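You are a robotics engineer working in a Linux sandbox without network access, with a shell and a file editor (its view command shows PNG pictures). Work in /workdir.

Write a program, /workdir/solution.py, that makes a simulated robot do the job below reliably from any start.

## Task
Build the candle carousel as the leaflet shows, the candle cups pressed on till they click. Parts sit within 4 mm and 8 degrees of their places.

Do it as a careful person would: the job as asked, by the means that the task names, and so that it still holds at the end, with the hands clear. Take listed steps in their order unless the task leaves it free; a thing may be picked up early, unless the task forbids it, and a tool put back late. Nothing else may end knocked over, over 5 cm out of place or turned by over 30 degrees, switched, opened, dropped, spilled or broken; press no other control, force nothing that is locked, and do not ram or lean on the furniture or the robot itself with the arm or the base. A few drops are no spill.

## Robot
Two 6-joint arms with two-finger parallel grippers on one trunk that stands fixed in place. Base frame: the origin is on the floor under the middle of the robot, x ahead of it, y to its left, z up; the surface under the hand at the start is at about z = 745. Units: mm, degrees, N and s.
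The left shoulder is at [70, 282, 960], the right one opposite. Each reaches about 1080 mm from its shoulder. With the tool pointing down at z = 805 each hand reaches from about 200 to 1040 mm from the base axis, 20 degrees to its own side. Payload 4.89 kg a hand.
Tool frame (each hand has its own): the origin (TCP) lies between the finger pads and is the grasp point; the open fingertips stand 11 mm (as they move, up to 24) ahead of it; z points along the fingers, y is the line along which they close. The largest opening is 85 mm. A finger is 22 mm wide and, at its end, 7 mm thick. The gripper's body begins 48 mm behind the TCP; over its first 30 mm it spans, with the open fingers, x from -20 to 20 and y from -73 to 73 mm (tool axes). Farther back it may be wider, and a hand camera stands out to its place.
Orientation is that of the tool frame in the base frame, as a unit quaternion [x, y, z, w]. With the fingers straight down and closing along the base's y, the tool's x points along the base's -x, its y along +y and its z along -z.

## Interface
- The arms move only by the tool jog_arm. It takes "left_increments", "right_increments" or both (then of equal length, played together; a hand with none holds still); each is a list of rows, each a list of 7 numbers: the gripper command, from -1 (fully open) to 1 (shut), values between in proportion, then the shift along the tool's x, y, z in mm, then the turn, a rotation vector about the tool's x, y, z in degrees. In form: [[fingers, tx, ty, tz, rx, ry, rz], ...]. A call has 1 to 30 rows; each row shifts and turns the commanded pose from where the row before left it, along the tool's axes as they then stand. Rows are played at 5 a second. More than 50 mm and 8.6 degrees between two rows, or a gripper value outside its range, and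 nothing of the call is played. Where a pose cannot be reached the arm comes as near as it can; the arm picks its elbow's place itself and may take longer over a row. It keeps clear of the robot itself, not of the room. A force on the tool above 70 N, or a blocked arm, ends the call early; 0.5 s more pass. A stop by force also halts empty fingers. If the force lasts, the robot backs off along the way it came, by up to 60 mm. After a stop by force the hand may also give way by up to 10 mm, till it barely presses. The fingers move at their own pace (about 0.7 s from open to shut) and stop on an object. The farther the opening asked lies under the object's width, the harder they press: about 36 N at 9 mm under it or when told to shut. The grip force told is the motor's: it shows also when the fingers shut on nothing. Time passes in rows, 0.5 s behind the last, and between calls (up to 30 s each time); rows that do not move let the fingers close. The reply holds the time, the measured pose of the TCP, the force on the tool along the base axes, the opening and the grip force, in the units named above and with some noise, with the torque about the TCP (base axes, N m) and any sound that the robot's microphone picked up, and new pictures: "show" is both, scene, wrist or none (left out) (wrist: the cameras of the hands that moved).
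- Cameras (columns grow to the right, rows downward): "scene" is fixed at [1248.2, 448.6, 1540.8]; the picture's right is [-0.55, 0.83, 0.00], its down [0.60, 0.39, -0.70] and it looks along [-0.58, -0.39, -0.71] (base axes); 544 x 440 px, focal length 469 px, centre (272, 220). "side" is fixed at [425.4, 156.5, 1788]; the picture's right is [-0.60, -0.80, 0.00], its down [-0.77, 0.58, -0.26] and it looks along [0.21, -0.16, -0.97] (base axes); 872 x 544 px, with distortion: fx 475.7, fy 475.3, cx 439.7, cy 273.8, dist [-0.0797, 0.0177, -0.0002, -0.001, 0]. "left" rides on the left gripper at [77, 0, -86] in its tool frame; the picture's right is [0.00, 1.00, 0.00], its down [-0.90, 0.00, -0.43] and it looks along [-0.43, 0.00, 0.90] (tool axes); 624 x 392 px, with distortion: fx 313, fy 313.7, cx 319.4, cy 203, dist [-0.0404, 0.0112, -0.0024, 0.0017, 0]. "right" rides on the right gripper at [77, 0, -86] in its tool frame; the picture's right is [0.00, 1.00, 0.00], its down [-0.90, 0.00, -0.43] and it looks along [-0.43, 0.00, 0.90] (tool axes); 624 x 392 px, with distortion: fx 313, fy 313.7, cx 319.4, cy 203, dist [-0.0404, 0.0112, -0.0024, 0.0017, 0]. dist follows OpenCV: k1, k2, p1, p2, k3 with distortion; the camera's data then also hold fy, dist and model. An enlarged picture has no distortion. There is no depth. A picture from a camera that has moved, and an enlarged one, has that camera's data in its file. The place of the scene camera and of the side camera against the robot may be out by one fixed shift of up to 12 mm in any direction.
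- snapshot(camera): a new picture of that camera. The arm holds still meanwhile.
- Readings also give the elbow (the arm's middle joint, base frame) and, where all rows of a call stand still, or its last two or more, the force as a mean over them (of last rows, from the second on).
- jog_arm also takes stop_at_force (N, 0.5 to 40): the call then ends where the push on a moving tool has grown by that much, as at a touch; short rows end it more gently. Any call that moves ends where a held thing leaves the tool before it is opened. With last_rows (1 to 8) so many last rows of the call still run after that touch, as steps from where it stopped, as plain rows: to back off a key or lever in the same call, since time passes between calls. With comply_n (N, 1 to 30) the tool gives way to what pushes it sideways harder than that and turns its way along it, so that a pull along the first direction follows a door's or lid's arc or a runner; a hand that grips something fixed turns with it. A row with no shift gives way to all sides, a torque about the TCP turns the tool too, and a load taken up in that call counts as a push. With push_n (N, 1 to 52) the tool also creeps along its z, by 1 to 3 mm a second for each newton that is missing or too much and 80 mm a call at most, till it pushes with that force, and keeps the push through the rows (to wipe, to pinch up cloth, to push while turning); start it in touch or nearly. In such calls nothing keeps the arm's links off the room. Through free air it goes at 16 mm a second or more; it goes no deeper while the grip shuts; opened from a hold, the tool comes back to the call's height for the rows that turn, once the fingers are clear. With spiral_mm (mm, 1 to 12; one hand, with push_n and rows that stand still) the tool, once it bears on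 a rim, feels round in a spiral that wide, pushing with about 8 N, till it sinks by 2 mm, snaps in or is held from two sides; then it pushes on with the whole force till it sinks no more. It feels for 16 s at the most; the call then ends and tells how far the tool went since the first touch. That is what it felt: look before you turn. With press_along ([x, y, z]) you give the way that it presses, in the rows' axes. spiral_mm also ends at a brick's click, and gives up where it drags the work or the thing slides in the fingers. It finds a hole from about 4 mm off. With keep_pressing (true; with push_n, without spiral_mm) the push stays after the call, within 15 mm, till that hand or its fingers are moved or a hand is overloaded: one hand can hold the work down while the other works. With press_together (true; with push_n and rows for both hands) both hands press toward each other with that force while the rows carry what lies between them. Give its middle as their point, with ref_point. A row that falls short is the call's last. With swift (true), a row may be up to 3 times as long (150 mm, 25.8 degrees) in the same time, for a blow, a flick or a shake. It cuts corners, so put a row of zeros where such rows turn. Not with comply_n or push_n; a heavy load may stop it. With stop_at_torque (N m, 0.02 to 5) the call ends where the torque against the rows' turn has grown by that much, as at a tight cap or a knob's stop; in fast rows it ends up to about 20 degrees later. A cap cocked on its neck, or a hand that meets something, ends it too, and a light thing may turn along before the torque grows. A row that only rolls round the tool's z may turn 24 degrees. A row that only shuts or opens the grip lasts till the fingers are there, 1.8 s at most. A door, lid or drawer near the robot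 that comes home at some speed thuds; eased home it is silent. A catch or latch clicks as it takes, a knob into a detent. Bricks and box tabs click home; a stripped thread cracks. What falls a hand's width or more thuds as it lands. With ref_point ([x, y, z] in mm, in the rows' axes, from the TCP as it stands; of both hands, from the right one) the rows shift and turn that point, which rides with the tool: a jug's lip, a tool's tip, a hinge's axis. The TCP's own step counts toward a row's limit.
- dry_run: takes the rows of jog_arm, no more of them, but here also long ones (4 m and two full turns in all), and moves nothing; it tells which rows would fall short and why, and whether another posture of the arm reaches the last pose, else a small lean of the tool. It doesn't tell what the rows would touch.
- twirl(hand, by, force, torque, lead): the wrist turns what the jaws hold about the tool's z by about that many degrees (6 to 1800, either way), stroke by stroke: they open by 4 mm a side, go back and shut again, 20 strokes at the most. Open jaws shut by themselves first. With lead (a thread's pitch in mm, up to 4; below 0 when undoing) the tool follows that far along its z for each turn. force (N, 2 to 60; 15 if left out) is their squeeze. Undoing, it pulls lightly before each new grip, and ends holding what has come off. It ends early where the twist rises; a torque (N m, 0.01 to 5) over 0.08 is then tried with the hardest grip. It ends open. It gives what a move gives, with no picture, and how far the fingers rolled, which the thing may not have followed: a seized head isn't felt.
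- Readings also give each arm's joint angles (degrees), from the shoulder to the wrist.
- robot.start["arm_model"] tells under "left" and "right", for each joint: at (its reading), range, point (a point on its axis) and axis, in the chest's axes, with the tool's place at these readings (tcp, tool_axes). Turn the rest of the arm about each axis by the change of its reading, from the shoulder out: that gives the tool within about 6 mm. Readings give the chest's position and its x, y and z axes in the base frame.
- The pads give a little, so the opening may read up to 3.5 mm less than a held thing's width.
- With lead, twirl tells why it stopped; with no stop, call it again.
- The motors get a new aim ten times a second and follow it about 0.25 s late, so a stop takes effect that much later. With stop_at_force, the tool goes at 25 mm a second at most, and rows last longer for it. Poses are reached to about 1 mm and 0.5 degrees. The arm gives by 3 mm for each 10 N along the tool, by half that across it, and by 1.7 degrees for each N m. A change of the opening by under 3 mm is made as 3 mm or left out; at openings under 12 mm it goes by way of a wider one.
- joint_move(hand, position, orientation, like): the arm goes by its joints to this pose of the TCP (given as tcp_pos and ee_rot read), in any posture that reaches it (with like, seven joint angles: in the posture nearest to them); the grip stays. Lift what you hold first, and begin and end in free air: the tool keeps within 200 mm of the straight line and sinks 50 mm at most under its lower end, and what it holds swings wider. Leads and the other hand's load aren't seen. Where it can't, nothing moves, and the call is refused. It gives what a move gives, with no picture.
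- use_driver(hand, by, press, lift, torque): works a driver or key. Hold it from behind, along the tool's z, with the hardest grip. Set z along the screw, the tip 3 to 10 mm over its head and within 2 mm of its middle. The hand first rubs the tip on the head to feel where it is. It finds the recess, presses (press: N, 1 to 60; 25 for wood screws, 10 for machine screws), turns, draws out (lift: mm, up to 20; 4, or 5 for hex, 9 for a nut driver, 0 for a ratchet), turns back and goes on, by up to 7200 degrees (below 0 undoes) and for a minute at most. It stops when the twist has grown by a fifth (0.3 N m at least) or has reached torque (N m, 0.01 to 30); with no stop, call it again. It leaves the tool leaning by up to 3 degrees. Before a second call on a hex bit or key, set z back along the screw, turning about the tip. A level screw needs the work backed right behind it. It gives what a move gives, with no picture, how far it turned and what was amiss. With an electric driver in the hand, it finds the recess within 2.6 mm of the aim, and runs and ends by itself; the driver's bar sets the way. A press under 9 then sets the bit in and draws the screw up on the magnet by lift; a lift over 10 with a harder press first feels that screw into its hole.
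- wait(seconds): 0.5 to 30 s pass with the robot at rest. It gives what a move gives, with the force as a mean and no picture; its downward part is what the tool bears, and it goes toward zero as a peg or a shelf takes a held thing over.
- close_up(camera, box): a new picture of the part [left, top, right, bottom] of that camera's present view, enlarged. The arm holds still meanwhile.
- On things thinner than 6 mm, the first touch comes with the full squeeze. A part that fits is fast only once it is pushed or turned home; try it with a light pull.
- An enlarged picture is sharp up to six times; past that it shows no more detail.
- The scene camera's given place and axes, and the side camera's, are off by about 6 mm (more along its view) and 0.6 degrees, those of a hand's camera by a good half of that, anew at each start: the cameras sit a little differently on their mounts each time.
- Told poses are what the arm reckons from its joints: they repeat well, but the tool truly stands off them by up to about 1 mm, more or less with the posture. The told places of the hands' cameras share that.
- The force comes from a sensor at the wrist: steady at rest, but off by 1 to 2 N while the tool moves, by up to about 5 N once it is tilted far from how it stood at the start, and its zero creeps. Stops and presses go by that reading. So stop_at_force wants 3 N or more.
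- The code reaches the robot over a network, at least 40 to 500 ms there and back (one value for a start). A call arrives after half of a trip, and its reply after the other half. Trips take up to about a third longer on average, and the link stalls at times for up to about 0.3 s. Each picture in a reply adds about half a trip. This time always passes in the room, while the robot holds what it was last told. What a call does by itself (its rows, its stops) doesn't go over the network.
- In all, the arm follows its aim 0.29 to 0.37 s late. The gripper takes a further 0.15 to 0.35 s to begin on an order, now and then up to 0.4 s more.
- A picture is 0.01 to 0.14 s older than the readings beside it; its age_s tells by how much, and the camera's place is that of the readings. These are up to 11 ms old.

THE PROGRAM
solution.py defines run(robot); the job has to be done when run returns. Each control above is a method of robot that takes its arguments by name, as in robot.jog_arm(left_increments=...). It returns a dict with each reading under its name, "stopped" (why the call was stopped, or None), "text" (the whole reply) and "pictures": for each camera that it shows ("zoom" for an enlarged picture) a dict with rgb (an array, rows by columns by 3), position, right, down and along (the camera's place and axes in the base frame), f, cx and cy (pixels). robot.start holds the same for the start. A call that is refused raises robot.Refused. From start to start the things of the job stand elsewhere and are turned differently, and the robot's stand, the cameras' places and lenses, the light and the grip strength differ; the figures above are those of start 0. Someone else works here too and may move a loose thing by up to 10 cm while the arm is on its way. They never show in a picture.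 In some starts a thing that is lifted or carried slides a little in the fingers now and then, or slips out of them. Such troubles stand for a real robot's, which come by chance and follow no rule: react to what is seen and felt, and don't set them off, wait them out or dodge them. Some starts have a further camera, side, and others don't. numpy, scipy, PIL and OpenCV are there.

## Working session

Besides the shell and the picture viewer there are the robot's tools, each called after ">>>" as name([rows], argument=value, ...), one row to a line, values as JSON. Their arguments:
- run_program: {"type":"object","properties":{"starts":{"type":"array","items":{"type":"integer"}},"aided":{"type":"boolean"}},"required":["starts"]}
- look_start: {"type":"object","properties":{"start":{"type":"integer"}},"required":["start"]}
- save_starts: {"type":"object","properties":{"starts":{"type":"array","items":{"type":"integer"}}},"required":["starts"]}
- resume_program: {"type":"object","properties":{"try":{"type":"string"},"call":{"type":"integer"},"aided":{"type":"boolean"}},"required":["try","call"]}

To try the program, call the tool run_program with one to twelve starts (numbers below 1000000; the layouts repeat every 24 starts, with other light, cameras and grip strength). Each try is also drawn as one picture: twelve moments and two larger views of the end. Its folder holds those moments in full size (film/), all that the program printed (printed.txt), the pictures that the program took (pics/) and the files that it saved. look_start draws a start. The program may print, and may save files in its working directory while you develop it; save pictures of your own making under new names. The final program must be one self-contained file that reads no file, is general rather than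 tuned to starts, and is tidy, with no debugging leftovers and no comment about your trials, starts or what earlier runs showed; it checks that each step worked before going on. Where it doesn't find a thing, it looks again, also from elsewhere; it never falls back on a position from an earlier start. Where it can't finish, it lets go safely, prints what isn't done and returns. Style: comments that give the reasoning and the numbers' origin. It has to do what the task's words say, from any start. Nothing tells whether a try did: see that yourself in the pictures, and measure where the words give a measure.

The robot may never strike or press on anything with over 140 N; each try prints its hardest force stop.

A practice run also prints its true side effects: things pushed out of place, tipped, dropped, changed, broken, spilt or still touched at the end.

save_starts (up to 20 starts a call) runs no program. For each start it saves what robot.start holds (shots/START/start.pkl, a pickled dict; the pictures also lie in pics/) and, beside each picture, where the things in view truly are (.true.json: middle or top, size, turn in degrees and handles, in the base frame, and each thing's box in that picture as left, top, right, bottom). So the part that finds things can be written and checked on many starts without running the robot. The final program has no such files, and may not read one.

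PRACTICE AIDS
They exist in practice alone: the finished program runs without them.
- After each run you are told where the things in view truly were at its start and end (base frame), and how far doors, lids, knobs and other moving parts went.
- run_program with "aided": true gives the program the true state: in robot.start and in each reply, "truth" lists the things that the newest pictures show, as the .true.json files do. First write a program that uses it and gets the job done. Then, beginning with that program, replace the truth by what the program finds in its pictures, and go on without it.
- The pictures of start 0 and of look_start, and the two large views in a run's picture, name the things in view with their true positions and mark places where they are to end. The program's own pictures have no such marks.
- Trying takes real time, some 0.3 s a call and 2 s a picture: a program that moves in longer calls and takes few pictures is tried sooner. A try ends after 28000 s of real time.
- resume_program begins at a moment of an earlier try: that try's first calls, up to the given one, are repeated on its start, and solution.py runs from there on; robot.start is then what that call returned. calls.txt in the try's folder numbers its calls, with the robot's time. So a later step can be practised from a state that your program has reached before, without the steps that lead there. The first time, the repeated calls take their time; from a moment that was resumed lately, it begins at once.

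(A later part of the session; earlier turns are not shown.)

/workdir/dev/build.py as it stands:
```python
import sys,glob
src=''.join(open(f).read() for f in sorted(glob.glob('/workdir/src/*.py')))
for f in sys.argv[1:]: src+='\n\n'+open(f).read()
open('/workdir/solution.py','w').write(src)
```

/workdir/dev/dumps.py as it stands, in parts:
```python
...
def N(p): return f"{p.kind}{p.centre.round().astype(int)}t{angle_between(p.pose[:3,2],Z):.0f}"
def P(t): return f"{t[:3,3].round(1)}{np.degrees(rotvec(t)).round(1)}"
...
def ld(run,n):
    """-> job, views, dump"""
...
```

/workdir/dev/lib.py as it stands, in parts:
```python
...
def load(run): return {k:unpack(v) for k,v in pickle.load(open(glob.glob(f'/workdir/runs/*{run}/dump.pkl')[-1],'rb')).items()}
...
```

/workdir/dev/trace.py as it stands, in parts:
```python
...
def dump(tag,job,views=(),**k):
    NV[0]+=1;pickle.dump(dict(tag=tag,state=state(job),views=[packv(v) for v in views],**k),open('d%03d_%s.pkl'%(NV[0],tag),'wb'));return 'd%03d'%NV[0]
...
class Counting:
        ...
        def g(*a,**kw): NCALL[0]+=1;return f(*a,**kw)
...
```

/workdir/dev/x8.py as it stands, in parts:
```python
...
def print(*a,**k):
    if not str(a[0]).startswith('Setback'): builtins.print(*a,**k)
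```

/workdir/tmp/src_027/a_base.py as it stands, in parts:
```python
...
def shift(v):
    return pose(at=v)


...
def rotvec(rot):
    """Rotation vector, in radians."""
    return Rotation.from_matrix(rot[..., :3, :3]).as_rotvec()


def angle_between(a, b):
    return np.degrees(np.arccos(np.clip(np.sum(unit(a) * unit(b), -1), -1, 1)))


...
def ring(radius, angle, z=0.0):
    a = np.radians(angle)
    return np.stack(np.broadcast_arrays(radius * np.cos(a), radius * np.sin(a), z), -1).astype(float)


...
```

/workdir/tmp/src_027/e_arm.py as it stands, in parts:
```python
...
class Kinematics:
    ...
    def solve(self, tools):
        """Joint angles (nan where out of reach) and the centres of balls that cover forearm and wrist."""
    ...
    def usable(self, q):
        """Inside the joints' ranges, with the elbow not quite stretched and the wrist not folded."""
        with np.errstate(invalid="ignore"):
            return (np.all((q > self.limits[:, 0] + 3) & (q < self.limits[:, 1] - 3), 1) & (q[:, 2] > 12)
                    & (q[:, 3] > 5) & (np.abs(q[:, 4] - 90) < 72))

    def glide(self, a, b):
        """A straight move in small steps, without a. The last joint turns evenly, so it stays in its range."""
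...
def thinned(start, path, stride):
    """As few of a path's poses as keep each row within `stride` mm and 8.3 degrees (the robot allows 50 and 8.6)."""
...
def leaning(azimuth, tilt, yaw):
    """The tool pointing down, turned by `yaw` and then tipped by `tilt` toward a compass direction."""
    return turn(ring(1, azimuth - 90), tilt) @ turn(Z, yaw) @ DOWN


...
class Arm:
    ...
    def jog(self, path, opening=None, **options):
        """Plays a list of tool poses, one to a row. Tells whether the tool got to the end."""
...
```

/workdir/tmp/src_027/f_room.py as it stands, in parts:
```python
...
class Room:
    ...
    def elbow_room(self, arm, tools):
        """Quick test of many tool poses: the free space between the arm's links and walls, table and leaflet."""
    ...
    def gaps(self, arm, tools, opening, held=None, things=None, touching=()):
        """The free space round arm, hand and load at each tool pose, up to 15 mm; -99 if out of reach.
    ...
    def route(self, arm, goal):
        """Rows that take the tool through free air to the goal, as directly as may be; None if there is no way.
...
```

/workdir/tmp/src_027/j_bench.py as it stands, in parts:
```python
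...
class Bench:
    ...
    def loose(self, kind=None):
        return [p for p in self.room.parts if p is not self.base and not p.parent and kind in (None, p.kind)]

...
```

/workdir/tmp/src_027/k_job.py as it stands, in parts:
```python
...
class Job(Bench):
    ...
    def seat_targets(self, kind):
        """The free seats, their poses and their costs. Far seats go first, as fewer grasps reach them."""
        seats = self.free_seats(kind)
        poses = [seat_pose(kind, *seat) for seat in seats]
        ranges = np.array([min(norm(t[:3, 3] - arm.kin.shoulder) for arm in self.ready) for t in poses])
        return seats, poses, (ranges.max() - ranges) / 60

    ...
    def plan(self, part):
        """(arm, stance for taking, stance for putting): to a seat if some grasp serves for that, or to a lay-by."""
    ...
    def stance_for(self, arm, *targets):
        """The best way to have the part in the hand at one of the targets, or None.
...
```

>>> run_program(starts=[289,290,291,295,296,298,300,301,304,305])

```text
start 289: the program ran to its end; ended at 1367 s after 794 calls; force stops 0; side effects: none; picture: runs/027_start289/film.png
truly, at the start (base frame, mm): chime candle middle [766.0, 267.0, 782.0], turned 10.0 degrees; chime candle middle [793.0, 131.0, 782.0], turned 172.0 degrees; chime candle middle [728.0, 161.0, 782.0], turned -169.0 degrees; spindle middle [766.0, -144.0, 824.0], turned -90.0 degrees; turntable middle [680.0, 353.0, 766.0], turned -166.0 degrees; fir tree middle [685.0, 120.0, 778.0], turned 167.0 degrees; fir tree middle [687.0, -221.0, 778.0], turned 44.0 degrees; fir tree middle [732.0, -261.0, 778.0], turned 51.0 degrees; fan hub middle [698.0, -406.0, 770.0], turned -114.0 degrees; fan vane middle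 [959.0, 272.0, 751.0], turned 78.0 degrees; fan vane middle [869.0, 140.0, 760.0], turned 54.0 degrees; fan vane middle [815.0, 324.0, 760.0], turned 84.0 degrees; fan vane middle [755.0, -308.0, 760.0], turned 0.0 degrees; fan vane middle [862.0, -180.0, 764.0], turned -70.0 degrees; fan vane middle [816.0, -389.0, 760.0], turned 30.0 degrees; finial middle [928.0, -180.0, 770.0], turned 163.0 degrees
truly, at the end (base frame, mm): chime candle middle [886.0, -8.0, 809.0], turned -4.0 degrees; chime candle middle [775.0, 56.0, 809.0], turned 171.0 degrees; chime candle middle [775.0, -72.0, 809.0], turned 174.0 degrees; spindle middle [813.0, -9.0, 842.0], turned -92.0 degrees; turntable middle [813.0, -9.0, 812.0], turned 149.0 degrees; fir tree middle [830.0, 20.0, 830.0], turned -152.0 degrees; fir tree middle [780.0, -8.0, 831.0], turned 48.0 degrees; fir tree middle [829.0, -37.0, 830.0], turned 20.0 degrees; fan hub middle [814.0, -9.0, 910.0], turned 150.0 degrees; fan vane middle [757.0, 24.0, 907.0], turned 150.0 degrees; fan vane middle [813.0, -75.0, 907.0], turned -90.0 degrees; fan vane middle [757.0, -42.0, 907.0], turned -150.0 degrees; fan vane middle [871.0, -42.0, 906.0], turned -30.0 degrees; fan vane middle [871.0, 24.0, 906.0], turned 30.0 degrees; fan vane middle [814.0, 57.0, 907.0], turned 90.0 degrees; finial middle [814.0, -9.0, 934.0], turned 173.0 degrees
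Setback: a vane has slipped out of the fingers.
Setback: a vane has slipped out of the fingers.
The carousel is built.

start 290: the program ran to its end; ended at 1797 s after 803 calls; force stops 0; side effects: none; picture: runs/027_start290/film.png
truly, at the start (base frame, mm): chime candle middle [739.0, 158.0, 782.0], turned 59.0 degrees; chime candle middle [937.0, 69.0, 782.0], turned 32.0 degrees; chime candle middle [642.0, 265.0, 782.0], turned -22.0 degrees; spindle middle [766.0, -194.0, 824.0], turned -90.0 degrees; turntable middle [715.0, 280.0, 766.0], turned -90.0 degrees; fir tree middle [668.0, -35.0, 778.0], turned -166.0 degrees; fir tree middle [709.0, -355.0, 778.0], turned 166.0 degrees; fir tree middle [832.0, -411.0, 778.0], turned -56.0 degrees; fan hub middle [730.0, -441.0, 770.0], turned 9.0 degrees; fan vane middle [864.0, 90.0, 771.0], turned 0.0 degrees; fan vane middle [864.0, 160.0, 771.0], turned 0.0 degrees; fan vane middle [955.0, 201.0, 757.0], turned 36.0 degrees; fan vane middle [839.0, -225.0, 762.0], turned -5.0 degrees; fan vane middle [922.0, -283.0, 755.0], turned -177.0 degrees; fan vane middle [909.0, -415.0, 760.0], turned -40.0 degrees; finial middle [784.0, -295.0, 770.0], turned -5.0 degrees
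truly, at the end (base frame, mm): chime candle middle [773.0, 5.0, 809.0], turned 49.0 degrees; chime candle middle [884.0, -59.0, 809.0], turned 27.0 degrees; chime candle middle [774.0, -123.0, 809.0], turned -26.0 degrees; spindle middle [812.0, -60.0, 842.0], turned -83.0 degrees; turntable middle [811.0, -60.0, 812.0], turned -87.0 degrees; fir tree middle [827.0, -30.0, 830.0], turned 110.0 degrees; fir tree middle [779.0, -62.0, 831.0], turned -168.0 degrees; fir tree middle [830.0, -87.0, 830.0], turned -77.0 degrees; fan hub middle [813.0, -60.0, 910.0], turned -30.0 degrees; fan vane middle [813.0, -126.0, 906.0], turned -90.0 degrees; fan vane middle [756.0, -93.0, 907.0], turned -150.0 degrees; fan vane middle [756.0, -28.0, 908.0], turned 150.0 degrees; fan vane middle [870.0, -93.0, 906.0], turned -30.0 degrees; fan vane middle [813.0, 6.0, 907.0], turned 90.0 degrees; fan vane middle [870.0, -27.0, 906.0], turned 30.0 degrees; finial middle [813.0, -60.0, 934.0], turned 8.0 degrees
The carousel is built.

start 291: the program ran to its end; ended at 1321 s after 763 calls; force stops 0; side effects: none; picture: runs/027_start291/film.png
truly, at the start (base frame, mm): chime candle middle [630.0, 75.0, 773.0], turned -120.0 degrees; chime candle middle [694.0, 20.0, 782.0], turned -3.0 degrees; chime candle middle [677.0, 261.0, 782.0], turned 38.0 degrees; spindle middle [766.0, -144.0, 824.0], turned -90.0 degrees; turntable middle [683.0, 398.0, 766.0], turned -39.0 degrees; fir tree middle [656.0, -158.0, 778.0], turned 31.0 degrees; fir tree middle [714.0, -168.0, 778.0], turned -72.0 degrees; fir tree middle [695.0, -208.0, 778.0], turned -171.0 degrees; fan hub middle [800.0, -424.0, 770.0], turned 103.0 degrees; fan vane middle [840.0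, 320.0, 760.0], turned 20.0 degrees; fan vane middle [831.0, 127.0, 766.0], turned 25.0 degrees; fan vane middle [943.0, 317.0, 757.0], turned -40.0 degrees; fan vane middle [677.0, -340.0, 760.0], turned -42.0 degrees; fan vane middle [692.0, -433.0, 758.0], turned -17.0 degrees; fan vane middle [793.0, -335.0, 760.0], turned -169.0 degrees; finial middle [768.0, -261.0, 770.0], turned -7.0 degrees
truly, at the end (base frame, mm): chime candle middle [776.0, -80.0, 809.0], turned -84.0 degrees; chime candle middle [884.0, -12.0, 809.0], turned -10.0 degrees; chime candle middle [771.0, 48.0, 809.0], turned 26.0 degrees; spindle middle [811.0, -14.0, 842.0], turned -80.0 degrees; turntable middle [811.0, -14.0, 812.0], turned -87.0 degrees; fir tree middle [779.0, -15.0, 831.0], turned 42.0 degrees; fir tree middle [827.0, 16.0, 830.0], turned -53.0 degrees; fir tree middle [829.0, -42.0, 830.0], turned 139.0 degrees; fan hub middle [812.0, -13.0, 910.0], turned 35.0 degrees; fan vane middle [753.0, 15.0, 907.0], turned 155.0 degrees; fan vane middle [806.0, 53.0, 906.0], turned 95.0 degrees; fan vane middle [758.0, -51.0, 908.0], turned -145.0 degrees; fan vane middle [866.0, 25.0, 906.0], turned 35.0 degrees; fan vane middle [818.0, -79.0, 907.0], turned -85.0 degrees; fan vane middle [872.0, -41.0, 906.0], turned -25.0 degrees; finial middle [813.0, -13.0, 934.0], turned 7.0 degrees
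Setback: a cup has slipped out of the fingers.
Setback: a vane has slipped out of the fingers.
The carousel is built.

start 295: the program ran to its end; ended at 1416 s after 840 calls; force stops 0; side effects: none; picture: runs/027_start295/film.png
truly, at the start (base frame, mm): chime candle middle [608.0, 193.0, 752.0], turned 90.0 degrees; chime candle middle [903.0, 357.0, 782.0], turned -109.0 degrees; chime candle middle [791.0, 392.0, 782.0], turned 24.0 degrees; spindle middle [766.0, -144.0, 824.0], turned -90.0 degrees; turntable middle [697.0, 389.0, 766.0], turned 140.0 degrees; fir tree middle [688.0, 73.0, 778.0], turned -14.0 degrees; fir tree middle [729.0, -241.0, 778.0], turned 17.0 degrees; fir tree middle [796.0, -277.0, 778.0], turned -8.0 degrees; fan hub middle [794.0, -409.0, 770.0], turned 152.0 degrees; fan vane middle [798.0, 199.0, 760.0], turned 85.0 degrees; fan vane middle [892.0, 210.0, 760.0], turned 152.0 degrees; fan vane middle [880.0, 292.0, 760.0], turned -36.0 degrees; fan vane middle [919.0, -173.0, 759.0], turned -5.0 degrees; fan vane middle [660.0, -362.0, 760.0], turned 117.0 degrees; fan vane middle [826.0, -197.0, 760.0], turned 158.0 degrees; finial middle [668.0, -297.0, 770.0], turned 85.0 degrees
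truly, at the end (base frame, mm): chime candle middle [774.0, -75.0, 809.0], turned -73.0 degrees; chime candle middle [884.0, -11.0, 809.0], turned -127.0 degrees; chime candle middle [774.0, 53.0, 809.0], turned 37.0 degrees; spindle middle [812.0, -10.0, 842.0], turned -78.0 degrees; turntable middle [811.0, -11.0, 812.0], turned 148.0 degrees; fir tree middle [829.0, 18.0, 830.0], turned 50.0 degrees; fir tree middle [827.0, -40.0, 830.0], turned -27.0 degrees; fir tree middle [779.0, -9.0, 831.0], turned 5.0 degrees; fan hub middle [813.0, -10.0, 910.0], turned 90.0 degrees; fan vane middle [756.0, -42.0, 907.0], turned -150.0 degrees; fan vane middle [814.0, 56.0, 906.0], turned 90.0 degrees; fan vane middle [756.0, 24.0, 907.0], turned 150.0 degrees; fan vane middle [870.0, -43.0, 906.0], turned -31.0 degrees; fan vane middle [812.0, -76.0, 907.0], turned -90.0 degrees; fan vane middle [870.0, 23.0, 905.0], turned 30.0 degrees; finial middle [813.0, -10.0, 934.0], turned 97.0 degrees
Setback: a cup is no longer where it was.
Setback: a candle is no longer where it was.
Setback: a vane has slipped out of the fingers.
The carousel is built.

start 296: the program ran to its end; ended at 1260 s after 725 calls; force stops 0; side effects: none; picture: runs/027_start296/film.png
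truly, at the start (base frame, mm): chime candle middle [830.0, 124.0, 782.0], turned -70.0 degrees; chime candle middle [862.0, 156.0, 782.0], turned -90.0 degrees; chime candle middle [667.0, -91.0, 782.0], turned -43.0 degrees; spindle middle [766.0, -144.0, 824.0], turned -90.0 degrees; turntable middle [668.0, 213.0, 766.0], turned -142.0 degrees; fir tree middle [681.0, 53.0, 778.0], turned -3.0 degrees; fir tree middle [683.0, -222.0, 778.0], turned 86.0 degrees; fir tree middle [758.0, -256.0, 778.0], turned -27.0 degrees; fan hub middle [688.0, -390.0, 770.0], turned -121.0 degrees; fan vane middle [732.0, 361.0, 760.0], turned 65.0 degrees; fan vane middle [797.0, 243.0, 760.0], turned -5.0 degrees; fan vane middle [829.0, 348.0, 760.0], turned -46.0 degrees; fan vane middle [864.0, -160.0, 771.0], turned 0.0 degrees; fan vane middle [632.0, -230.0, 757.0], turned -103.0 degrees; fan vane middle [856.0, -349.0, 760.0], turned 17.0 degrees; finial middle [809.0, -407.0, 770.0], turned 135.0 degrees
truly, at the end (base frame, mm): chime candle middle [775.0, 54.0, 809.0], turned -150.0 degrees; chime candle middle [775.0, -75.0, 809.0], turned -105.0 degrees; chime candle middle [885.0, -10.0, 809.0], turned -39.0 degrees; spindle middle [812.0, -11.0, 842.0], turned -83.0 degrees; turntable middle [812.0, -10.0, 812.0], turned -94.0 degrees; fir tree middle [831.0, 17.0, 830.0], turned 42.0 degrees; fir tree middle [827.0, -40.0, 830.0], turned 28.0 degrees; fir tree middle [779.0, -9.0, 831.0], turned -20.0 degrees; fan hub middle [814.0, -12.0, 910.0], turned 150.0 degrees; fan vane middle [732.0, 361.0, 760.0], turned 65.0 degrees; fan vane middle [756.0, -44.0, 906.0], turned -150.0 degrees; fan vane middle [757.0, 22.0, 909.0], turned 150.0 degrees; fan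 vane middle [871.0, -45.0, 904.0], turned -30.0 degrees; fan vane middle [814.0, -78.0, 904.0], turned -90.0 degrees; fan vane middle [871.0, 21.0, 907.0], turned 30.0 degrees; finial middle [809.0, -407.0, 770.0], turned 135.0 degrees
Setback: the right arm finds no way.
Setback: the right arm finds no way.
Setback: the right arm finds no way.
Setback: the right arm finds no way.
Setback: the right arm finds no way.
Setback: the right arm finds no way.
Setback: the right arm finds no way.
Setback: the right arm finds no way.
Setback: the right arm finds no way.
Setback: the right arm finds no way.
Setback: the right arm finds no way.
Setback: the right arm finds no way.
Setback: the right arm finds no way.
Not done, as the tries for the next part are used up. Not in the carousel: 1 x vane, 1 x finial.

start 298: the program ran to its end; ended at 1489 s after 694 calls; force stops 0; side effects: none; picture: runs/027_start298/film.png
truly, at the start (base frame, mm): chime candle middle [701.0, 241.0, 782.0], turned 15.0 degrees; chime candle middle [631.0, 256.0, 773.0], turned -17.0 degrees; chime candle middle [607.0, 323.0, 752.0], turned -90.0 degrees; spindle middle [766.0, -144.0, 824.0], turned -90.0 degrees; turntable middle [761.0, 314.0, 766.0], turned 5.0 degrees; fir tree middle [674.0, -38.0, 778.0], turned 20.0 degrees; fir tree middle [849.0, -344.0, 778.0], turned 35.0 degrees; fir tree middle [649.0, -222.0, 778.0], turned -36.0 degrees; fan hub middle [689.0, -371.0, 770.0], turned 5.0 degrees; fan vane middle [805.0, 193.0, 760.0], turned 89.0 degrees; fan vane middle [625.0, 162.0, 751.0], turned 95.0 degrees; fan vane middle [887.0, 215.0, 760.0], turned -139.0 degrees; fan vane middle [864.0, -160.0, 771.0], turned 0.0 degrees; fan vane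 middle [915.0, -360.0, 760.0], turned -174.0 degrees; fan vane middle [935.0, -273.0, 761.0], turned 97.0 degrees; finial middle [807.0, -347.0, 770.0], turned 131.0 degrees
truly, at the end (base frame, mm): chime candle middle [884.0, -10.0, 809.0], turned 10.0 degrees; chime candle middle [772.0, 53.0, 809.0], turned -31.0 degrees; chime candle middle [773.0, -75.0, 809.0], turned 180.0 degrees; spindle middle [811.0, -12.0, 842.0], turned -83.0 degrees; turntable middle [811.0, -11.0, 812.0], turned 32.0 degrees; fir tree middle [826.0, 18.0, 831.0], turned 77.0 degrees; fir tree middle [778.0, -13.0, 831.0], turned 51.0 degrees; fir tree middle [828.0, -39.0, 830.0], turned -64.0 degrees; fan hub middle [812.0, -12.0, 910.0], turned -29.0 degrees; fan vane middle [868.0, 22.0, 906.0], turned 31.0 degrees; fan vane middle [811.0, 54.0, 907.0], turned 91.0 degrees; fan vane middle [754.0, 20.0, 908.0], turned 151.0 degrees; fan vane middle [870.0, -44.0, 906.0], turned -29.0 degrees; fan vane middle [755.0, -46.0, 907.0], turned -149.0 degrees; fan vane middle [813.0, -78.0, 906.0], turned -89.0 degrees; finial middle [812.0, -12.0, 934.0], turned 151.0 degrees
The carousel is built.

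start 300: the program ran to its end; ended at 1251 s after 697 calls; force stops 0; side effects: none; picture: runs/027_start300/film.png
truly, at the start (base frame, mm): chime candle middle [948.0, 159.0, 773.0], turned -67.0 degrees; chime candle middle [908.0, 187.0, 782.0], turned -95.0 degrees; chime candle middle [645.0, 47.0, 782.0], turned -30.0 degrees; spindle middle [766.0, -144.0, 824.0], turned -90.0 degrees; turntable middle [654.0, 367.0, 766.0], turned -145.0 degrees; fir tree middle [658.0, -36.0, 778.0], turned -120.0 degrees; fir tree middle [642.0, -236.0, 778.0], turned 21.0 degrees; fir tree middle [646.0, -370.0, 778.0], turned 99.0 degrees; fan hub middle [743.0, -436.0, 769.0], turned -160.0 degrees; fan vane middle [790.0, 378.0, 760.0], turned -24.0 degrees; fan vane middle [886.0, 342.0, 760.0], turned 27.0 degrees; fan vane middle [646.0, 220.0, 757.0], turned 153.0 degrees; fan vane middle [878.0, -201.0, 760.0], turned -91.0 degrees; fan vane middle [914.0, -320.0, 760.0], turned 173.0 degrees; fan vane middle [781.0, -283.0, 760.0], turned -123.0 degrees; finial middle [847.0, -336.0, 770.0], turned -47.0 degrees
truly, at the end (base frame, mm): chime candle middle [774.0, -74.0, 809.0], turned -78.0 degrees; chime candle middle [775.0, 54.0, 809.0], turned -108.0 degrees; chime candle middle [885.0, -10.0, 809.0], turned -41.0 degrees; spindle middle [813.0, -11.0, 842.0], turned -84.0 degrees; turntable middle [812.0, -10.0, 812.0], turned 151.0 degrees; fir tree middle [829.0, 18.0, 830.0], turned -65.0 degrees; fir tree middle [780.0, -11.0, 831.0], turned 31.0 degrees; fir tree middle [830.0, -39.0, 830.0], turned 69.0 degrees; fan hub middle [814.0, -11.0, 910.0], turned -87.0 degrees; fan vane middle [759.0, -47.0, 908.0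], turned -147.0 degrees; fan vane middle [755.0, 19.0, 908.0], turned 153.0 degrees; fan vane middle [810.0, 55.0, 907.0], turned 93.0 degrees; fan vane middle [873.0, -40.0, 906.0], turned -27.0 degrees; fan vane middle [818.0, -77.0, 907.0], turned -87.0 degrees; fan vane middle [869.0, 25.0, 906.0], turned 33.0 degrees; finial middle [814.0, -11.0, 934.0], turned -12.0 degrees
The carousel is built.

start 301: the program did not end by itself; ended at 673 s after 393 calls; force stops 0; side effects: none; picture: runs/027_start301/film.png
truly, at the start (base frame, mm): chime candle middle [631.0, -74.0, 773.0], turned -57.0 degrees; chime candle middle [651.0, 84.0, 782.0], turned 50.0 degrees; chime candle middle [791.0, 218.0, 782.0], turned -70.0 degrees; spindle middle [766.0, -194.0, 824.0], turned -90.0 degrees; turntable middle [701.0, 312.0, 766.0], turned -63.0 degrees; fir tree middle [708.0, 63.0, 778.0], turned 144.0 degrees; fir tree middle [785.0, -356.0, 778.0], turned -175.0 degrees; fir tree middle [847.0, -318.0, 778.0], turned -47.0 degrees; fan hub middle [656.0, -355.0, 770.0], turned -143.0 degrees; fan vane middle [851.0, 211.0, 760.0], turned 0.0 degrees; fan vane middle [886.0, 122.0, 760.0], turned 47.0 degrees; fan vane middle [880.0, 323.0, 760.0], turned 121.0 degrees; fan vane middle [849.0, -246.0, 760.0], turned 164.0 degrees; fan vane middle [895.0, -437.0, 760.0], turned 173.0 degrees; fan vane middle [941.0, -282.0, 760.0], turned -86.0 degrees; finial middle [800.0, -298.0, 770.0], turned -66.0 degrees
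truly, at the end (base frame, mm): chime candle middle [631.0, -74.0, 773.0], turned -57.0 degrees; chime candle middle [651.0, 84.0, 782.0], turned 50.0 degrees; chime candle middle [791.0, 218.0, 782.0], turned -70.0 degrees; spindle middle [812.0, -60.0, 842.0], turned -82.0 degrees; turntable middle [811.0, -60.0, 812.0], turned -89.0 degrees; fir tree middle [773.0, 142.0, 764.0], turned 37.0 degrees; fir tree middle [829.0, -89.0, 830.0], turned 154.0 degrees; fir tree middle [828.0, -31.0, 830.0], turned -82.0 degrees; fan hub middle [656.0, -355.0, 770.0], turned -143.0 degrees; fan vane middle [851.0, 211.0, 760.0], turned 0.0 degrees; fan vane middle [887.0, 122.0, 760.0], turned 47.0 degrees; fan vane middle [880.0, 323.0, 760.0], turned 121.0 degrees; fan vane middle [849.0, -246.0, 760.0], turned 164.0 degrees; fan vane middle [895.0, -437.0, 760.0], turned 173.0 degrees; fan vane middle [941.0, -282.0, 760.0], turned -86.0 degrees; finial middle [800.0, -298.0, 770.0], turned -66.0 degrees
Setback: a tree has slipped out of the fingers.

start 304: the program ran to its end; ended at 1176 s after 607 calls; force stops 0; side effects: none; picture: runs/027_start304/film.png
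truly, at the start (base frame, mm): chime candle middle [631.0, 163.0, 773.0], turned 26.0 degrees; chime candle middle [821.0, 371.0, 782.0], turned 23.0 degrees; chime candle middle [882.0, 125.0, 782.0], turned -13.0 degrees; spindle middle [766.0, -144.0, 824.0], turned -90.0 degrees; turntable middle [670.0, 333.0, 766.0], turned -105.0 degrees; fir tree middle [684.0, 17.0, 778.0], turned -126.0 degrees; fir tree middle [858.0, -396.0, 778.0], turned 138.0 degrees; fir tree middle [991.0, -318.0, 755.0], turned 78.0 degrees; fan hub middle [736.0, -379.0, 770.0], turned -62.0 degrees; fan vane middle [647.0, -37.0, 757.0], turned -173.0 degrees; fan vane middle [910.0, 208.0, 760.0], turned -89.0 degrees; fan vane middle [794.0, 161.0, 760.0], turned 94.0 degrees; fan vane middle [651.0, -272.0, 758.0], turned 149.0 degrees; fan vane middle [855.0, -209.0, 760.0], turned 0.0 degrees; fan vane middle [742.0, -245.0, 760.0], turned 71.0 degrees; finial middle [885.0, -354.0, 770.0], turned 162.0 degrees
truly, at the end (base frame, mm): chime candle middle [631.0, 163.0, 773.0], turned 26.0 degrees; chime candle middle [821.0, 371.0, 782.0], turned 23.0 degrees; chime candle middle [882.0, 125.0, 782.0], turned -13.0 degrees; spindle middle [811.0, -12.0, 842.0], turned -85.0 degrees; turntable middle [810.0, -12.0, 812.0], turned 152.0 degrees; fir tree middle [827.0, -40.0, 830.0], turned 169.0 degrees; fir tree middle [826.0, 17.0, 830.0], turned -161.0 degrees; fir tree middle [789.0, -271.0, 764.0], turned -102.0 degrees; fan hub middle [759.0, -360.0, 770.0], turned -63.0 degrees; fan vane middle [647.0, -37.0, 757.0], turned -173.0 degrees; fan vane middle [910.0, 208.0, 760.0], turned -89.0 degrees; fan vane middle [794.0, 161.0, 760.0], turned 94.0 degrees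; fan vane middle [651.0, -272.0, 758.0], turned 149.0 degrees; fan vane middle [855.0, -209.0, 760.0], turned 0.0 degrees; fan vane middle [742.0, -245.0, 760.0], turned 71.0 degrees; finial middle [885.0, -354.0, 770.0], turned 162.0 degrees
Setback: something is in the hand's way.
Setback: the right arm was stopped on its way.
Setback: something is in the hand's way.
Setback: the right arm was stopped on its way.
Setback: something is in the hand's way.
Setback: something is in the hand's way.
Setback: something is in the hand's way.
Setback: something is in the hand's way.
Not done, as the tries for the next part are used up. Not in the carousel: 1 x tree, 3 x candle, 1 x hub, 6 x vane, 1 x finial.

start 305: the program ran to its end; ended at 1224 s after 739 calls; force stops 0; side effects: none; picture: runs/027_start305/film.png
truly, at the start (base frame, mm): chime candle middle [738.0, 258.0, 782.0], turned 28.0 degrees; chime candle middle [836.0, 342.0, 782.0], turned 92.0 degrees; chime candle middle [827.0, 243.0, 782.0], turned -168.0 degrees; spindle middle [766.0, -144.0, 824.0], turned -90.0 degrees; turntable middle [715.0, 330.0, 766.0], turned -90.0 degrees; fir tree middle [937.0, 52.0, 778.0], turned 118.0 degrees; fir tree middle [646.0, -249.0, 778.0], turned 52.0 degrees; fir tree middle [657.0, -420.0, 778.0], turned 2.0 degrees; fan hub middle [743.0, -421.0, 770.0], turned -30.0 degrees; fan vane middle [628.0, 129.0, 756.0], turned 72.0 degrees; fan vane middle [905.0, 336.0, 760.0], turned 157.0 degrees; fan vane middle [694.0, 231.0, 760.0], turned -74.0 degrees; fan vane middle [884.0, -277.0, 760.0], turned -64.0 degrees; fan vane middle [795.0, -256.0, 760.0], turned 8.0 degrees; fan vane middle [890.0, -385.0, 760.0], turned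 31.0 degrees; finial middle [761.0, -324.0, 770.0], turned -133.0 degrees
truly, at the end (base frame, mm): chime candle middle [772.0, -76.0, 809.0], turned 3.0 degrees; chime candle middle [772.0, 52.0, 809.0], turned 68.0 degrees; chime candle middle [883.0, -12.0, 809.0], turned -174.0 degrees; spindle middle [811.0, -12.0, 842.0], turned -81.0 degrees; turntable middle [810.0, -12.0, 812.0], turned -90.0 degrees; fir tree middle [827.0, 17.0, 830.0], turned 41.0 degrees; fir tree middle [827.0, -41.0, 830.0], turned -1.0 degrees; fir tree middle [778.0, -12.0, 831.0], turned 35.0 degrees; fan hub middle [812.0, -13.0, 910.0], turned -149.0 degrees; fan vane middle [755.0, -47.0, 907.0], turned -149.0 degrees; fan vane middle [754.0, 19.0, 907.0], turned 151.0 degrees; fan vane middle [813.0, -79.0, 906.0], turned -89.0 degrees; fan vane middle [870.0, -44.0, 906.0], turned -29.0 degrees; fan vane middle [868.0, 22.0, 906.0], turned 31.0 degrees; fan vane middle [810.0, 53.0, 907.0], turned 91.0 degrees; finial middle [812.0, -13.0, 934.0], turned -118.0 degrees
Setback: a cup is no longer where it was.
The carousel is built.
```

```bash
cd /workdir; tail -12 runs/027_start301/log.txt | cut -c1-250; ls runs/027_start301 | grep -v pkl; tail -5 runs/027_start301/printed.txt; tail -4 runs/027_start301/calls.txt | cut -c1-200; echo ======; n=$(grep -n "no route" runs/027_start296/log.txt | head -1 | cut -d: -f1); sed -n "$((n-8)),$((n+16))p" runs/027_start296/log.txt | cut -c1-260; echo ======; n=$(grep -n "!! Setback" runs/027_start304/log.txt | head -1 | cut -d: -f1); sed -n "$((n-10)),$((n+60))p" runs/027_start304/log.txt | cut -c1-260
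```

```text
  633   66   follow turntable True [-0.1  0.5 -0.6  0.2  0.4  0.1] yaw 61 
  640   66   hold [-0.1 -0.   0.1  0.  -0.2 -0. ] sup 0.71 w 21.6 d042
  640   67   follow turntable True [ 0.  -0.1  0.2  0.  -0.1  0. ] yaw 61 
  644   67   creep 6 True off [-0.2  0.3  0.4 -0.   0.1 -0.2] F [0.2 0.1 0.3] w 21.6
  646   67   creep 5 False off [ 0.6  0.   4.6 -0.   0.1 -0.2] F [ 0.2 -0.7  1.3] w 21.6
  656   70   follow turntable True [ 0.1 -0.4  0.3  1.6  0.8 -0.5] yaw 61 
  656   70   sits tree True [ 0.1 -0.  -0.1][ 0.2 -0.2 -3.6]
  656   70   verified tree[828 -88 829]t1
  656   70  > fetch tree d043 call 385
  673   70   review d044 3 gone [] new [] moved [] missing {}
  673   71   NO PLAN tree[773 142 763]t104 1 0.3s
  673   77   NO PLAN tree[773 142 763]t104 8 0.5s
calls.txt
film
film.png
log.txt
pics
printed.txt
solution.py
Setback: a tree has slipped out of the fingers.
390 671.4 s jog_arm
391 671.5 s close_up
392 673.2 s jog_arm
393 673.3 s close_up
======
 1094  123   creep 6 True off [ 0.  -1.   0.2  0.1 -0.2 -0.3] F [ 0.1  0.6 -0.6] w 14.8
 1097  123   creep 5 True off [-0.5 -0.3  2.5 -0.  -0.4  0.3] F [-0.3  0.3  3.3] w 14.8
 1105  126   follow hub True [-0.5 -0.   0.1  1.4 -1.7  0.5] yaw -30 
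 1105  126   sits vane True [-0.5  0.1  0.4][-0.3  3.5  0.4]
 1105  126   verified vane[757 -44 907]t2
 1105  126  > fetch vane d087 call 620
 1115  126   review d088 3 gone [] new [] moved [] missing {}
 1115  127   plan vane[732 361 760]t27 right  close [-0.  1. -0.] dir [ 0.5  0.  -0.9] cost 3.6 tip [ 5.3  0.  11.2] w 11.1 24 tilts 33 32 target 0 of 1 0.9s
 1121  127   no route right [ 425.4 -363.5 1080.4][-13.8 179.5   0. ] -> [676.3 349.2 858.7][-88.8 118.6 -12.9] d089
 1121  127   !! Setback the right arm finds no way
 1121  127  > recover the right arm finds no way
 1121  127  > fetch vane d090 call 628
 1128  128   review d091 3 gone [] new [] moved [] missing {}
 1128  129   plan vane[732 361 760]t27 right  close [-0.  1. -0.] dir [ 0.5  0.  -0.9] cost 3.6 tip [ 5.3  0.  11.2] w 11.1 24 tilts 33 32 target 0 of 1 1.0s
 1133  129   no route right [ 425.7 -363.4 1080.2][-13.8 179.5   0. ] -> [676.3 349.1 859.1][-88.8 118.8 -12.9] d092
 1133  129   !! Setback the right arm finds no way
 1133  129  > recover the right arm finds no way
 1133  129  > fetch vane d093 call 636
 1140  129   review d094 3 gone [] new [] moved [] missing {}
 1140  130   plan vane[732 361 761]t27 right  close [-0.  1. -0.] dir [ 0.5  0.  -0.9] cost 3.6 tip [ 5.3  0.  11.2] w 11.1 24 tilts 32 32 target 0 of 1 1.3s
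 1145  130   no route right [ 425.8 -363.3 1080.1][-13.8 179.5   0. ] -> [676.6 349.1 859.6][-88.9 119.  -12.8] d095
 1145  130   !! Setback the right arm finds no way
 1145  130  > recover the right arm finds no way
 1145  130  > fetch vane d096 call 644
 1152  131   review d097 3 gone [] new [] moved [] missing {}
======
  753   75  > fetch tree d045 call 393
  761   75   review d046 3 gone [] new [] moved [] missing {}
  761   76   plan tree[ 789 -270  763]t104 right  close [-0.  1.  0.] dir [-1.   0.  -0.3] cost 3.7 tip [-3.8  0.  14.8] w 21.8 35 tilts 29 74 target 0 of 1 1.2s
  772   76   creep 6 True off [-0.5 -0.5  0.1 -0.1 -0.2  0.1] F [1.2 0.1 0.5] w 35.9
  778   76   hold [-0.2  0.2  0.1 -0.   0.6  0.1] sup 0.78 w 21.5 d047
  778   76  > insert right d048 call 407
  787   78   follow turntable True [ 0.2  0.1 -0.1  0.1  0.2  0. ] yaw 62 
  793   78      TEXT right hand out of reach, approached as far as the arm can: row 17 (row 17: the arm would meet the robot's body
  795   78      TEXT right hand out of reach, approached as far as the arm can: row 2 (row 2: the arm would meet the robot's body; 
  795   78   creep 8.0 False off [ 0.1  5.5 62.9  4.2  0.3 -1.2] F [ 3.2 -1.  -1.3] w 21.5
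  795   78   !! Setback something is in the hand's way
  795   78  > recover something is in the hand's way
  796   78      TEXT right hand out of reach, approached as far as the arm can: row 1 (row 1: the arm would meet the robot's body; 
  796   78   > inspect 
  809   79    follow base True [-0.2 -0.3 -0.   0.  -0.  -0. ] yaw -0 
  809   82    follow turntable True [ 0.1 -0.1  0.1  0.4 -0.3  0.5] yaw 62 
  809   82    sits tree True [ 0.4  0.  -0.6][ 0.5  0.2 -8.5]
  809   82    sits tree True [0.1 0.1 0.2][ 0.1 -0.2 -6.3]
  809   82   > scan [762.6   1.1 828.1] 130
  820   83    review d049 3 gone [] new [] moved [('candle[820 371 784]t4', [-0.0, 2.0, -0.0, 4.0, -2.0, 15.0])] missing {}
  820   83  > insert right d050 call 428
  827   85   follow turntable True [-0.   0.   0.3 -0.5  0.2 -0.6] yaw 62 
  835   85      TEXT right hand out of reach, approached as far as the arm can: row 23 (row 23: the arm would meet the robot's body
  835   85   !! Setback the right arm was stopped on its way
  835   85  > recover the right arm was stopped on its way
  838   85   > inspect 
  853   86    follow base True [-0.   0.1 -0.   0.  -0.   0.1] yaw -0 
  853   88    follow turntable True [ 0.   0.1 -0.3  0.4 -0.3  0.3] yaw 62 
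  853   89    sits tree True [ 0.3  0.1 -0.4][ 0.9  0.  -7.6]
  853   89    sits tree True [ 0.1 -0.   0.2][ 0.2 -0.3 -9.1]
  853   89   > scan [763.1 -46.9 918.4] 130
  864   89    review d051 3 gone [] new [] moved [('candle[882 126 783]t7', [1.0, 4.0, -3.0, 7.0, -2.0, 5.0])] missing {}
  864   89  > insert right d052 call 448
  871   92   follow turntable True [ 0.1 -0.   0.2 -0.3  0.3 -0.4] yaw 61 
  878   92      TEXT right hand out of reach, approached as far as the arm can: row 17 (row 17: the arm would meet the robot's body
  879   92      TEXT right hand out of reach, approached as far as the arm can: row 1 (row 1: the arm would meet the robot's body; 
  879   92   creep 8.0 False off [ 0.   6.5 67.2  4.5  0.7 -1. ] F [ 2.6 -1.2 -1.5] w 21.5
  879   92   !! Setback something is in the hand's way
  879   92  > recover something is in the hand's way
  880   92   > inspect 
  894   93    follow base True [ 0.1 -0.2 -0.   0.  -0.  -0. ] yaw -0 
  894   95    follow turntable True [-0.  -0.  -0.2  0.3 -0.3  0.5] yaw 62 
  894   96    sits tree True [ 0.3  0.1 -0.5][ 0.9  0.2 -8.1]
  894   96    sits tree True [0.1 0.1 0.2][ 0.3 -0.2 -8.5]
  894   96   > scan [762.5   1.2 828.2] 130
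  906   96    review d053 3 gone [] new [] moved [('candle[820 370 784]t7', [-0.0, 1.0, -0.0, 3.0, -1.0, 14.0])] missing {}
  906   96  > insert right d054 call 469
  913   99   follow turntable True [ 0.   0.3 -0.1 -0.2  0.4 -0.2] yaw 62 
  921   99      TEXT right hand out of reach, approached as far as the arm can: row 23 (row 23: the arm would meet the robot's body
  921   99   !! Setback the right arm was stopped on its way
  921   99  > recover the right arm was stopped on its way
  924   99   > inspect 
  939  100    follow base True [ 0.1  0.3 -0.   0.  -0.  -0. ] yaw 0 
  939  102    follow turntable True [-0.1 -0.4  0.1  0.3 -0.4  0.1] yaw 62 
  939  103    sits tree True [ 0.5  0.2 -0.6][ 0.6  0.2 -7.9]
  939  103    sits tree True [0.2 0.1 0.1][ 0.2  0.  -8.9]
  939  103   > scan [762.9 -43.6 917.9] 130
  950  103    review d055 3 gone [] new [] moved [('candle[882 126 783]t5', [-0.0, -0.0, 0.0, -1.0, -1.0, 13.0])] missing {}
  950  103  > insert right d056 call 489
  950  103  > put_down d057 call 489
  956  104   hold [-0.1  0.  -1.5 -0.  -2.6 -0.1] sup 0.75 w 21.5 d058
  961  104   creep 4 False off [-0.2  0.2  1.5 -0.2 -0.3  0.2] F [1.5 0.  0.3] w 21.5
  966  104  > fetch tree d059 call 496
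  972  104   review d060 3 gone [] new [] moved [] missing {}
  972  105   plan tree[ 790 -270  763]t104 right  close [-0.  1.  0.] dir [-1.   0.  -0.3] cost 3.6 tip [-4.8  0.  14.6] w 21.8 35 tilts 29 74 target 0 of 1 0.7s
  981  105   creep 6 True off [-0.2 -0.3  0.4  0.2 -0.2 -0.2] F [ 1.2  0.2 -0.4] w 35.5
  987  105   hold [-0.2  0.3 -0.4 -0.   0.1  0. ] sup 0.82 w 21.5 d061
  987  105  > insert right d062 call 509
  994  108   follow turntable True [-0.1  0.   0.1 -0.4  0.4 -0.3] yaw 62 
 1001  108      TEXT right hand out of reach, approached as far as the arm can: row 18 (row 18: the arm would meet the robot's body
 1003  108      TEXT right hand out of reach, approached as far as the arm can: row 2 (row 2: the arm would meet the robot's body; 
```

```bash
cd /workdir/dev; export OMP_NUM_THREADS=1 OPENBLAS_NUM_THREADS=1; grep -h "out of reach" ../runs/0{1,2}*/log.txt | cut -c1-170 | awk '{$1="";$2="";print}' | sed 's/[0-9]\+/N/g' | sort | uniq -c | sort -rn | head; grep -l "out of reach" ../runs/*/log.txt; cat > t50.py <<'E'
from dumps import *
import resource
j,v,D=ld('027_start304',48);arm=j.active;room=j.room
seats,poses,pen=j.seat_targets('tree');st=j.stance_for(arm,poses,pen)
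for k in (0,.5,1):
    t=shift(k*st.lift)@st.tool;q,b=arm.kin.solve(t[None]);print(P(t),t[:3,2],t[:3,0],q)
print(arm.kin.shoulder,arm.kin.upper,arm.kin.fore,arm.kin.link,arm.kin.hand,arm.kin.aside,arm.kin.limits);print(b[0].round())
j,v,D=ld('027_start296',89);arm=j.arms[1];room=j.room;g=D['goal']
print([ (a.name,a.out,P(a.at)) for a in j.arms]);print(room.gaps(arm,g[None],arm.opening),room.elbow_room(arm,g[None]),arm.kin.solve(g[None])[0])
j.arms[0].out=True;print(room.gaps(arm,g[None],arm.opening),room.route(arm,g) is not None)
E
python3 t50.py; free -m
```

```text
     11   TEXT left hand out of reach, approached as far as the arm can: row N (row N: joint N at its end (N is at the should
      8   TEXT right hand out of reach, approached as far as the arm can: row N (row N: the arm would meet the robot's body
      7   TEXT right hand out of reach, approached as far as the arm can: row N (row N: the arm would meet the robot's body;
      1   [ N.N -N.N N.N] F [-N. -N.N N.N] w N.N sq N.N | right hand out of reach, approached as far as the arm can: r / hardest press of base, trunk or arm so f
      1   N.N N.N N.N] F [-N.N N.N N.N] w N.N sq N.N | left hand out of reach, approached as far as the arm can: ro
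../runs/011_start48/log.txt
../runs/013_start114/log.txt
../runs/021_start14/log.txt
../runs/021_start5/log.txt
../runs/027_start304/log.txt
[762.4   1.  828. ][117.8 -46.4  87.8] [ 0.7  -0.66 -0.28] [ 0.21 -0.19  0.96] [[  37.62   69.09   62.78  159.57  161.41 -119.5 ]]
[762.4   1.  873. ][117.8 -46.4  87.8] [ 0.7  -0.66 -0.28] [ 0.21 -0.19  0.96] [[  37.62   64.69   64.29  156.68  161.41 -119.5 ]]
[762.4   1.  918. ][117.8 -46.4  87.8] [ 0.7  -0.66 -0.28] [ 0.21 -0.19  0.96] [[  37.62   60.62   65.02  153.34  161.41 -119.5 ]]
[  60.  -419.9  960. ] 425.01916995036714 392.00203943945104 99.93855199782864 241.99955500002596 133.9273110469483 [[-170.  170.]
 [ -95.  112.]
 [   2.  164.]
 [ -66.  273.]
 [-170.  170.]
 [-175.  175.]]
[[ 349. -188. 1168.]
 [ 381. -164. 1140.]
 [ 412. -140. 1111.]
 [ 444. -115. 1083.]
 [ 475.  -91. 1054.]
 [ 507.  -67. 1026.]
 [ 538.  -42.  997.]
 [ 570.  -18.  969.]
 [ 601.    6.  940.]
 [ 564.   55.  940.]
 [ 524.  107.  940.]
 [ 559.  134.  963.]
 [ 594.  161.  986.]]
[('left', False, '[ 426.   361.2 1080. ][ -14.2 -179.1   -0.2]'), ('right', True, '[ 425.6 -363.5 1080.4][  13.9 -179.5   -0.2]')]
[-13.11] [60.] [[ 47.    69.91  33.9  133.57 104.4  -30.5 ]]
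[15.] True
               total        used        free      shared  buff/cache   available
Mem:            3984         446        3307          13         482        3538
Swap:              0           0           0
```

```bash
cd /workdir/dev; export OMP_NUM_THREADS=1 OPENBLAS_NUM_THREADS=1; cat > t51.py <<'E'
from dumps import *
import resource,lib
def rss(): return resource.getrusage(resource.RUSAGE_SELF).ru_maxrss//1024
resource.setrlimit(resource.RLIMIT_AS,(3500<<20,3500<<20))
_pm=plan_move
def pm(room,part,options,h,targets,*m):
    t=time.time();print('  plan_move',len(options),len(targets),flush=True,end=' ');r=_pm(room,part,options,h,targets,*m);print(r and (r[0].name,r[1].grasp.rough,'tilts %.0f %.0f'%tuple(angle_between(s.tool[:3,2],-Z) for s in r[1:])),'%.1fs'%(time.time()-t),rss(),'MB',flush=True);return r
lib.plan_move=pm
for a in sys.argv[1:]:
    r,n,kind=a.split(':');j,v,D=ld(r,int(n))
    for part in j.loose(kind): print(N(part),rss());j.plan(part)
E
python3 t51.py 027_start301:44:tree 2>&1 | tail -20
```

```text
tree[772 142 764]t103 95
  plan_move 260 1 None 0.5s 100 MB
  plan_move 660 8 None 0.7s 241 MB
  plan_move 660 96 ('left', True, 'tilts 13 13') 10.1s 1550 MB
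```

```bash
cd /workdir; cat > dev/x9.py <<'E'
import pickle
def run(robot):
    arms=[Arm(robot,h) for h in ('left','right')];rnd=np.random.default_rng(0);out=[]
    for arm,s in zip(arms,(1,-1)):
        arm.jog(thinned(arm.aim,arm.kin.glide(arm.aim,shift(arm.kin.shoulder*[1,1,0]+ring(370,-s*9,1080))@leaning(0,0,-s*9)),45),0)
    for n in range(900):
        arm=arms[n%2];s=1-2*(n%2)
        while True:
            t=shift([rnd.uniform(600,950),s*rnd.uniform(-50,450),rnd.uniform(770,1050)])@leaning(rnd.uniform(0,360),rnd.uniform(35,80),rnd.uniform(0,360))
            path=arm.kin.glide(arm.aim,t);q=arm.kin.solve(np.array(path))[0]
            if arm.kin.usable(q).all() and (n%3==0 or abs(q[-1,4]-90)>50): break
        ix=np.unique(np.linspace(0,len(path)-1,28).round().astype(int));poses=[arm.aim]+[path[i] for i in ix]
        steps=[inv(a)@b for a,b in zip(poses,poses[1:])]
        rows=[[1,*x[:3,3].tolist(),*np.degrees(rotvec(x)).tolist()] for x in steps]
        try: r=robot.dry_run(**{arm.name+'_increments':rows})
        except robot.Refused as e: print('refused',e);continue
        if n<2: print({k:v for k,v in r.items() if k!='pictures'})
        out.append((arm.name,np.array(poses[1:]),q[ix],r['text']))
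    pickle.dump((out,{k:v for k,v in robot.start.items() if k in ('arm_model','chest position','chest axes')}),open('probe.pkl','wb'))
E
python3 dev/build.py dev/x9.py
```

```text
(no output)
```

>>> run_program(starts=[0])

```text
start 0: the program ran to its end; ended at 87 s after 902 calls; force stops 0; side effects: none; picture: runs/028_start0/film.png
truly, at the start (base frame, mm): chime candle middle [674.0, 168.0, 782.0], turned 9.0 degrees; chime candle middle [900.0, 334.0, 782.0], turned -55.0 degrees; chime candle middle [683.0, 40.0, 782.0], turned -28.0 degrees; spindle middle [766.0, -144.0, 824.0], turned -90.0 degrees; turntable middle [714.0, 368.0, 766.0], turned 1.0 degrees; fir tree middle [811.0, -132.0, 778.0], turned 150.0 degrees; fir tree middle [885.0, -389.0, 778.0], turned 55.0 degrees; fir tree middle [796.0, -387.0, 778.0], turned -24.0 degrees; fan hub middle [648.0, -320.0, 770.0], turned 89.0 degrees; fan vane middle [904.0, 160.0, 760.0], turned 88.0 degrees; fan vane middle [818.0, 203.0, 765.0], turned -25.0 degrees; fan vane middle [826.0, 338.0, 760.0], turned 159.0 degrees; fan vane middle [864.0, -231.0, 771.0], turned -2.0 degrees; fan vane middle [880.0, -301.0, 760.0], turned -59.0 degrees; fan vane middle [961.0, -178.0, 751.0], turned -89.0 degrees; finial middle [886.0, -166.0, 770.0], turned -107.0 degrees
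truly, at the end (base frame, mm): chime candle middle [674.0, 168.0, 782.0], turned 9.0 degrees; chime candle middle [900.0, 334.0, 782.0], turned -55.0 degrees; chime candle middle [683.0, 40.0, 782.0], turned -28.0 degrees; spindle middle [766.0, -144.0, 824.0], turned -90.0 degrees; turntable middle [714.0, 368.0, 766.0], turned 1.0 degrees; fir tree middle [811.0, -132.0, 778.0], turned 150.0 degrees; fir tree middle [885.0, -389.0, 778.0], turned 55.0 degrees; fir tree middle [796.0, -387.0, 778.0], turned -24.0 degrees; fan hub middle [648.0, -320.0, 770.0], turned 89.0 degrees; fan vane middle [904.0, 160.0, 760.0], turned 88.0 degrees; fan vane middle [818.0, 203.0, 765.0], turned -25.0 degrees; fan vane middle [826.0, 338.0, 760.0], turned 159.0 degrees; fan vane middle [864.0, -231.0, 771.0], turned -2.0 degrees; fan vane middle [880.0, -301.0, 760.0], turned -59.0 degrees; fan vane middle [961.0, -178.0, 751.0], turned -89.0 degrees; finial middle [886.0, -166.0, 770.0], turned -107.0 degrees
{'stopped': None, 'text': 'every row is in reach', 'every row is in reach': ''}
{'stopped': None, 'text': 'every row is in reach', 'every row is in reach': ''}
```

```bash
cd /workdir/dev; export OMP_NUM_THREADS=1 OPENBLAS_NUM_THREADS=1; cat > t52.py <<'E'
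from dumps import *
import re,collections
out,start=pickle.load(open('/workdir/runs/028_start0/probe.pkl','rb'))
print(collections.Counter(re.sub(r'\d+','N',o[3])[:150] for o in out).most_common(8))
print([o[3] for o in out if 'every' not in o[3]][:3])
E
python3 t52.py
```

```text
[('every row is in reach', 900)]
[]
```

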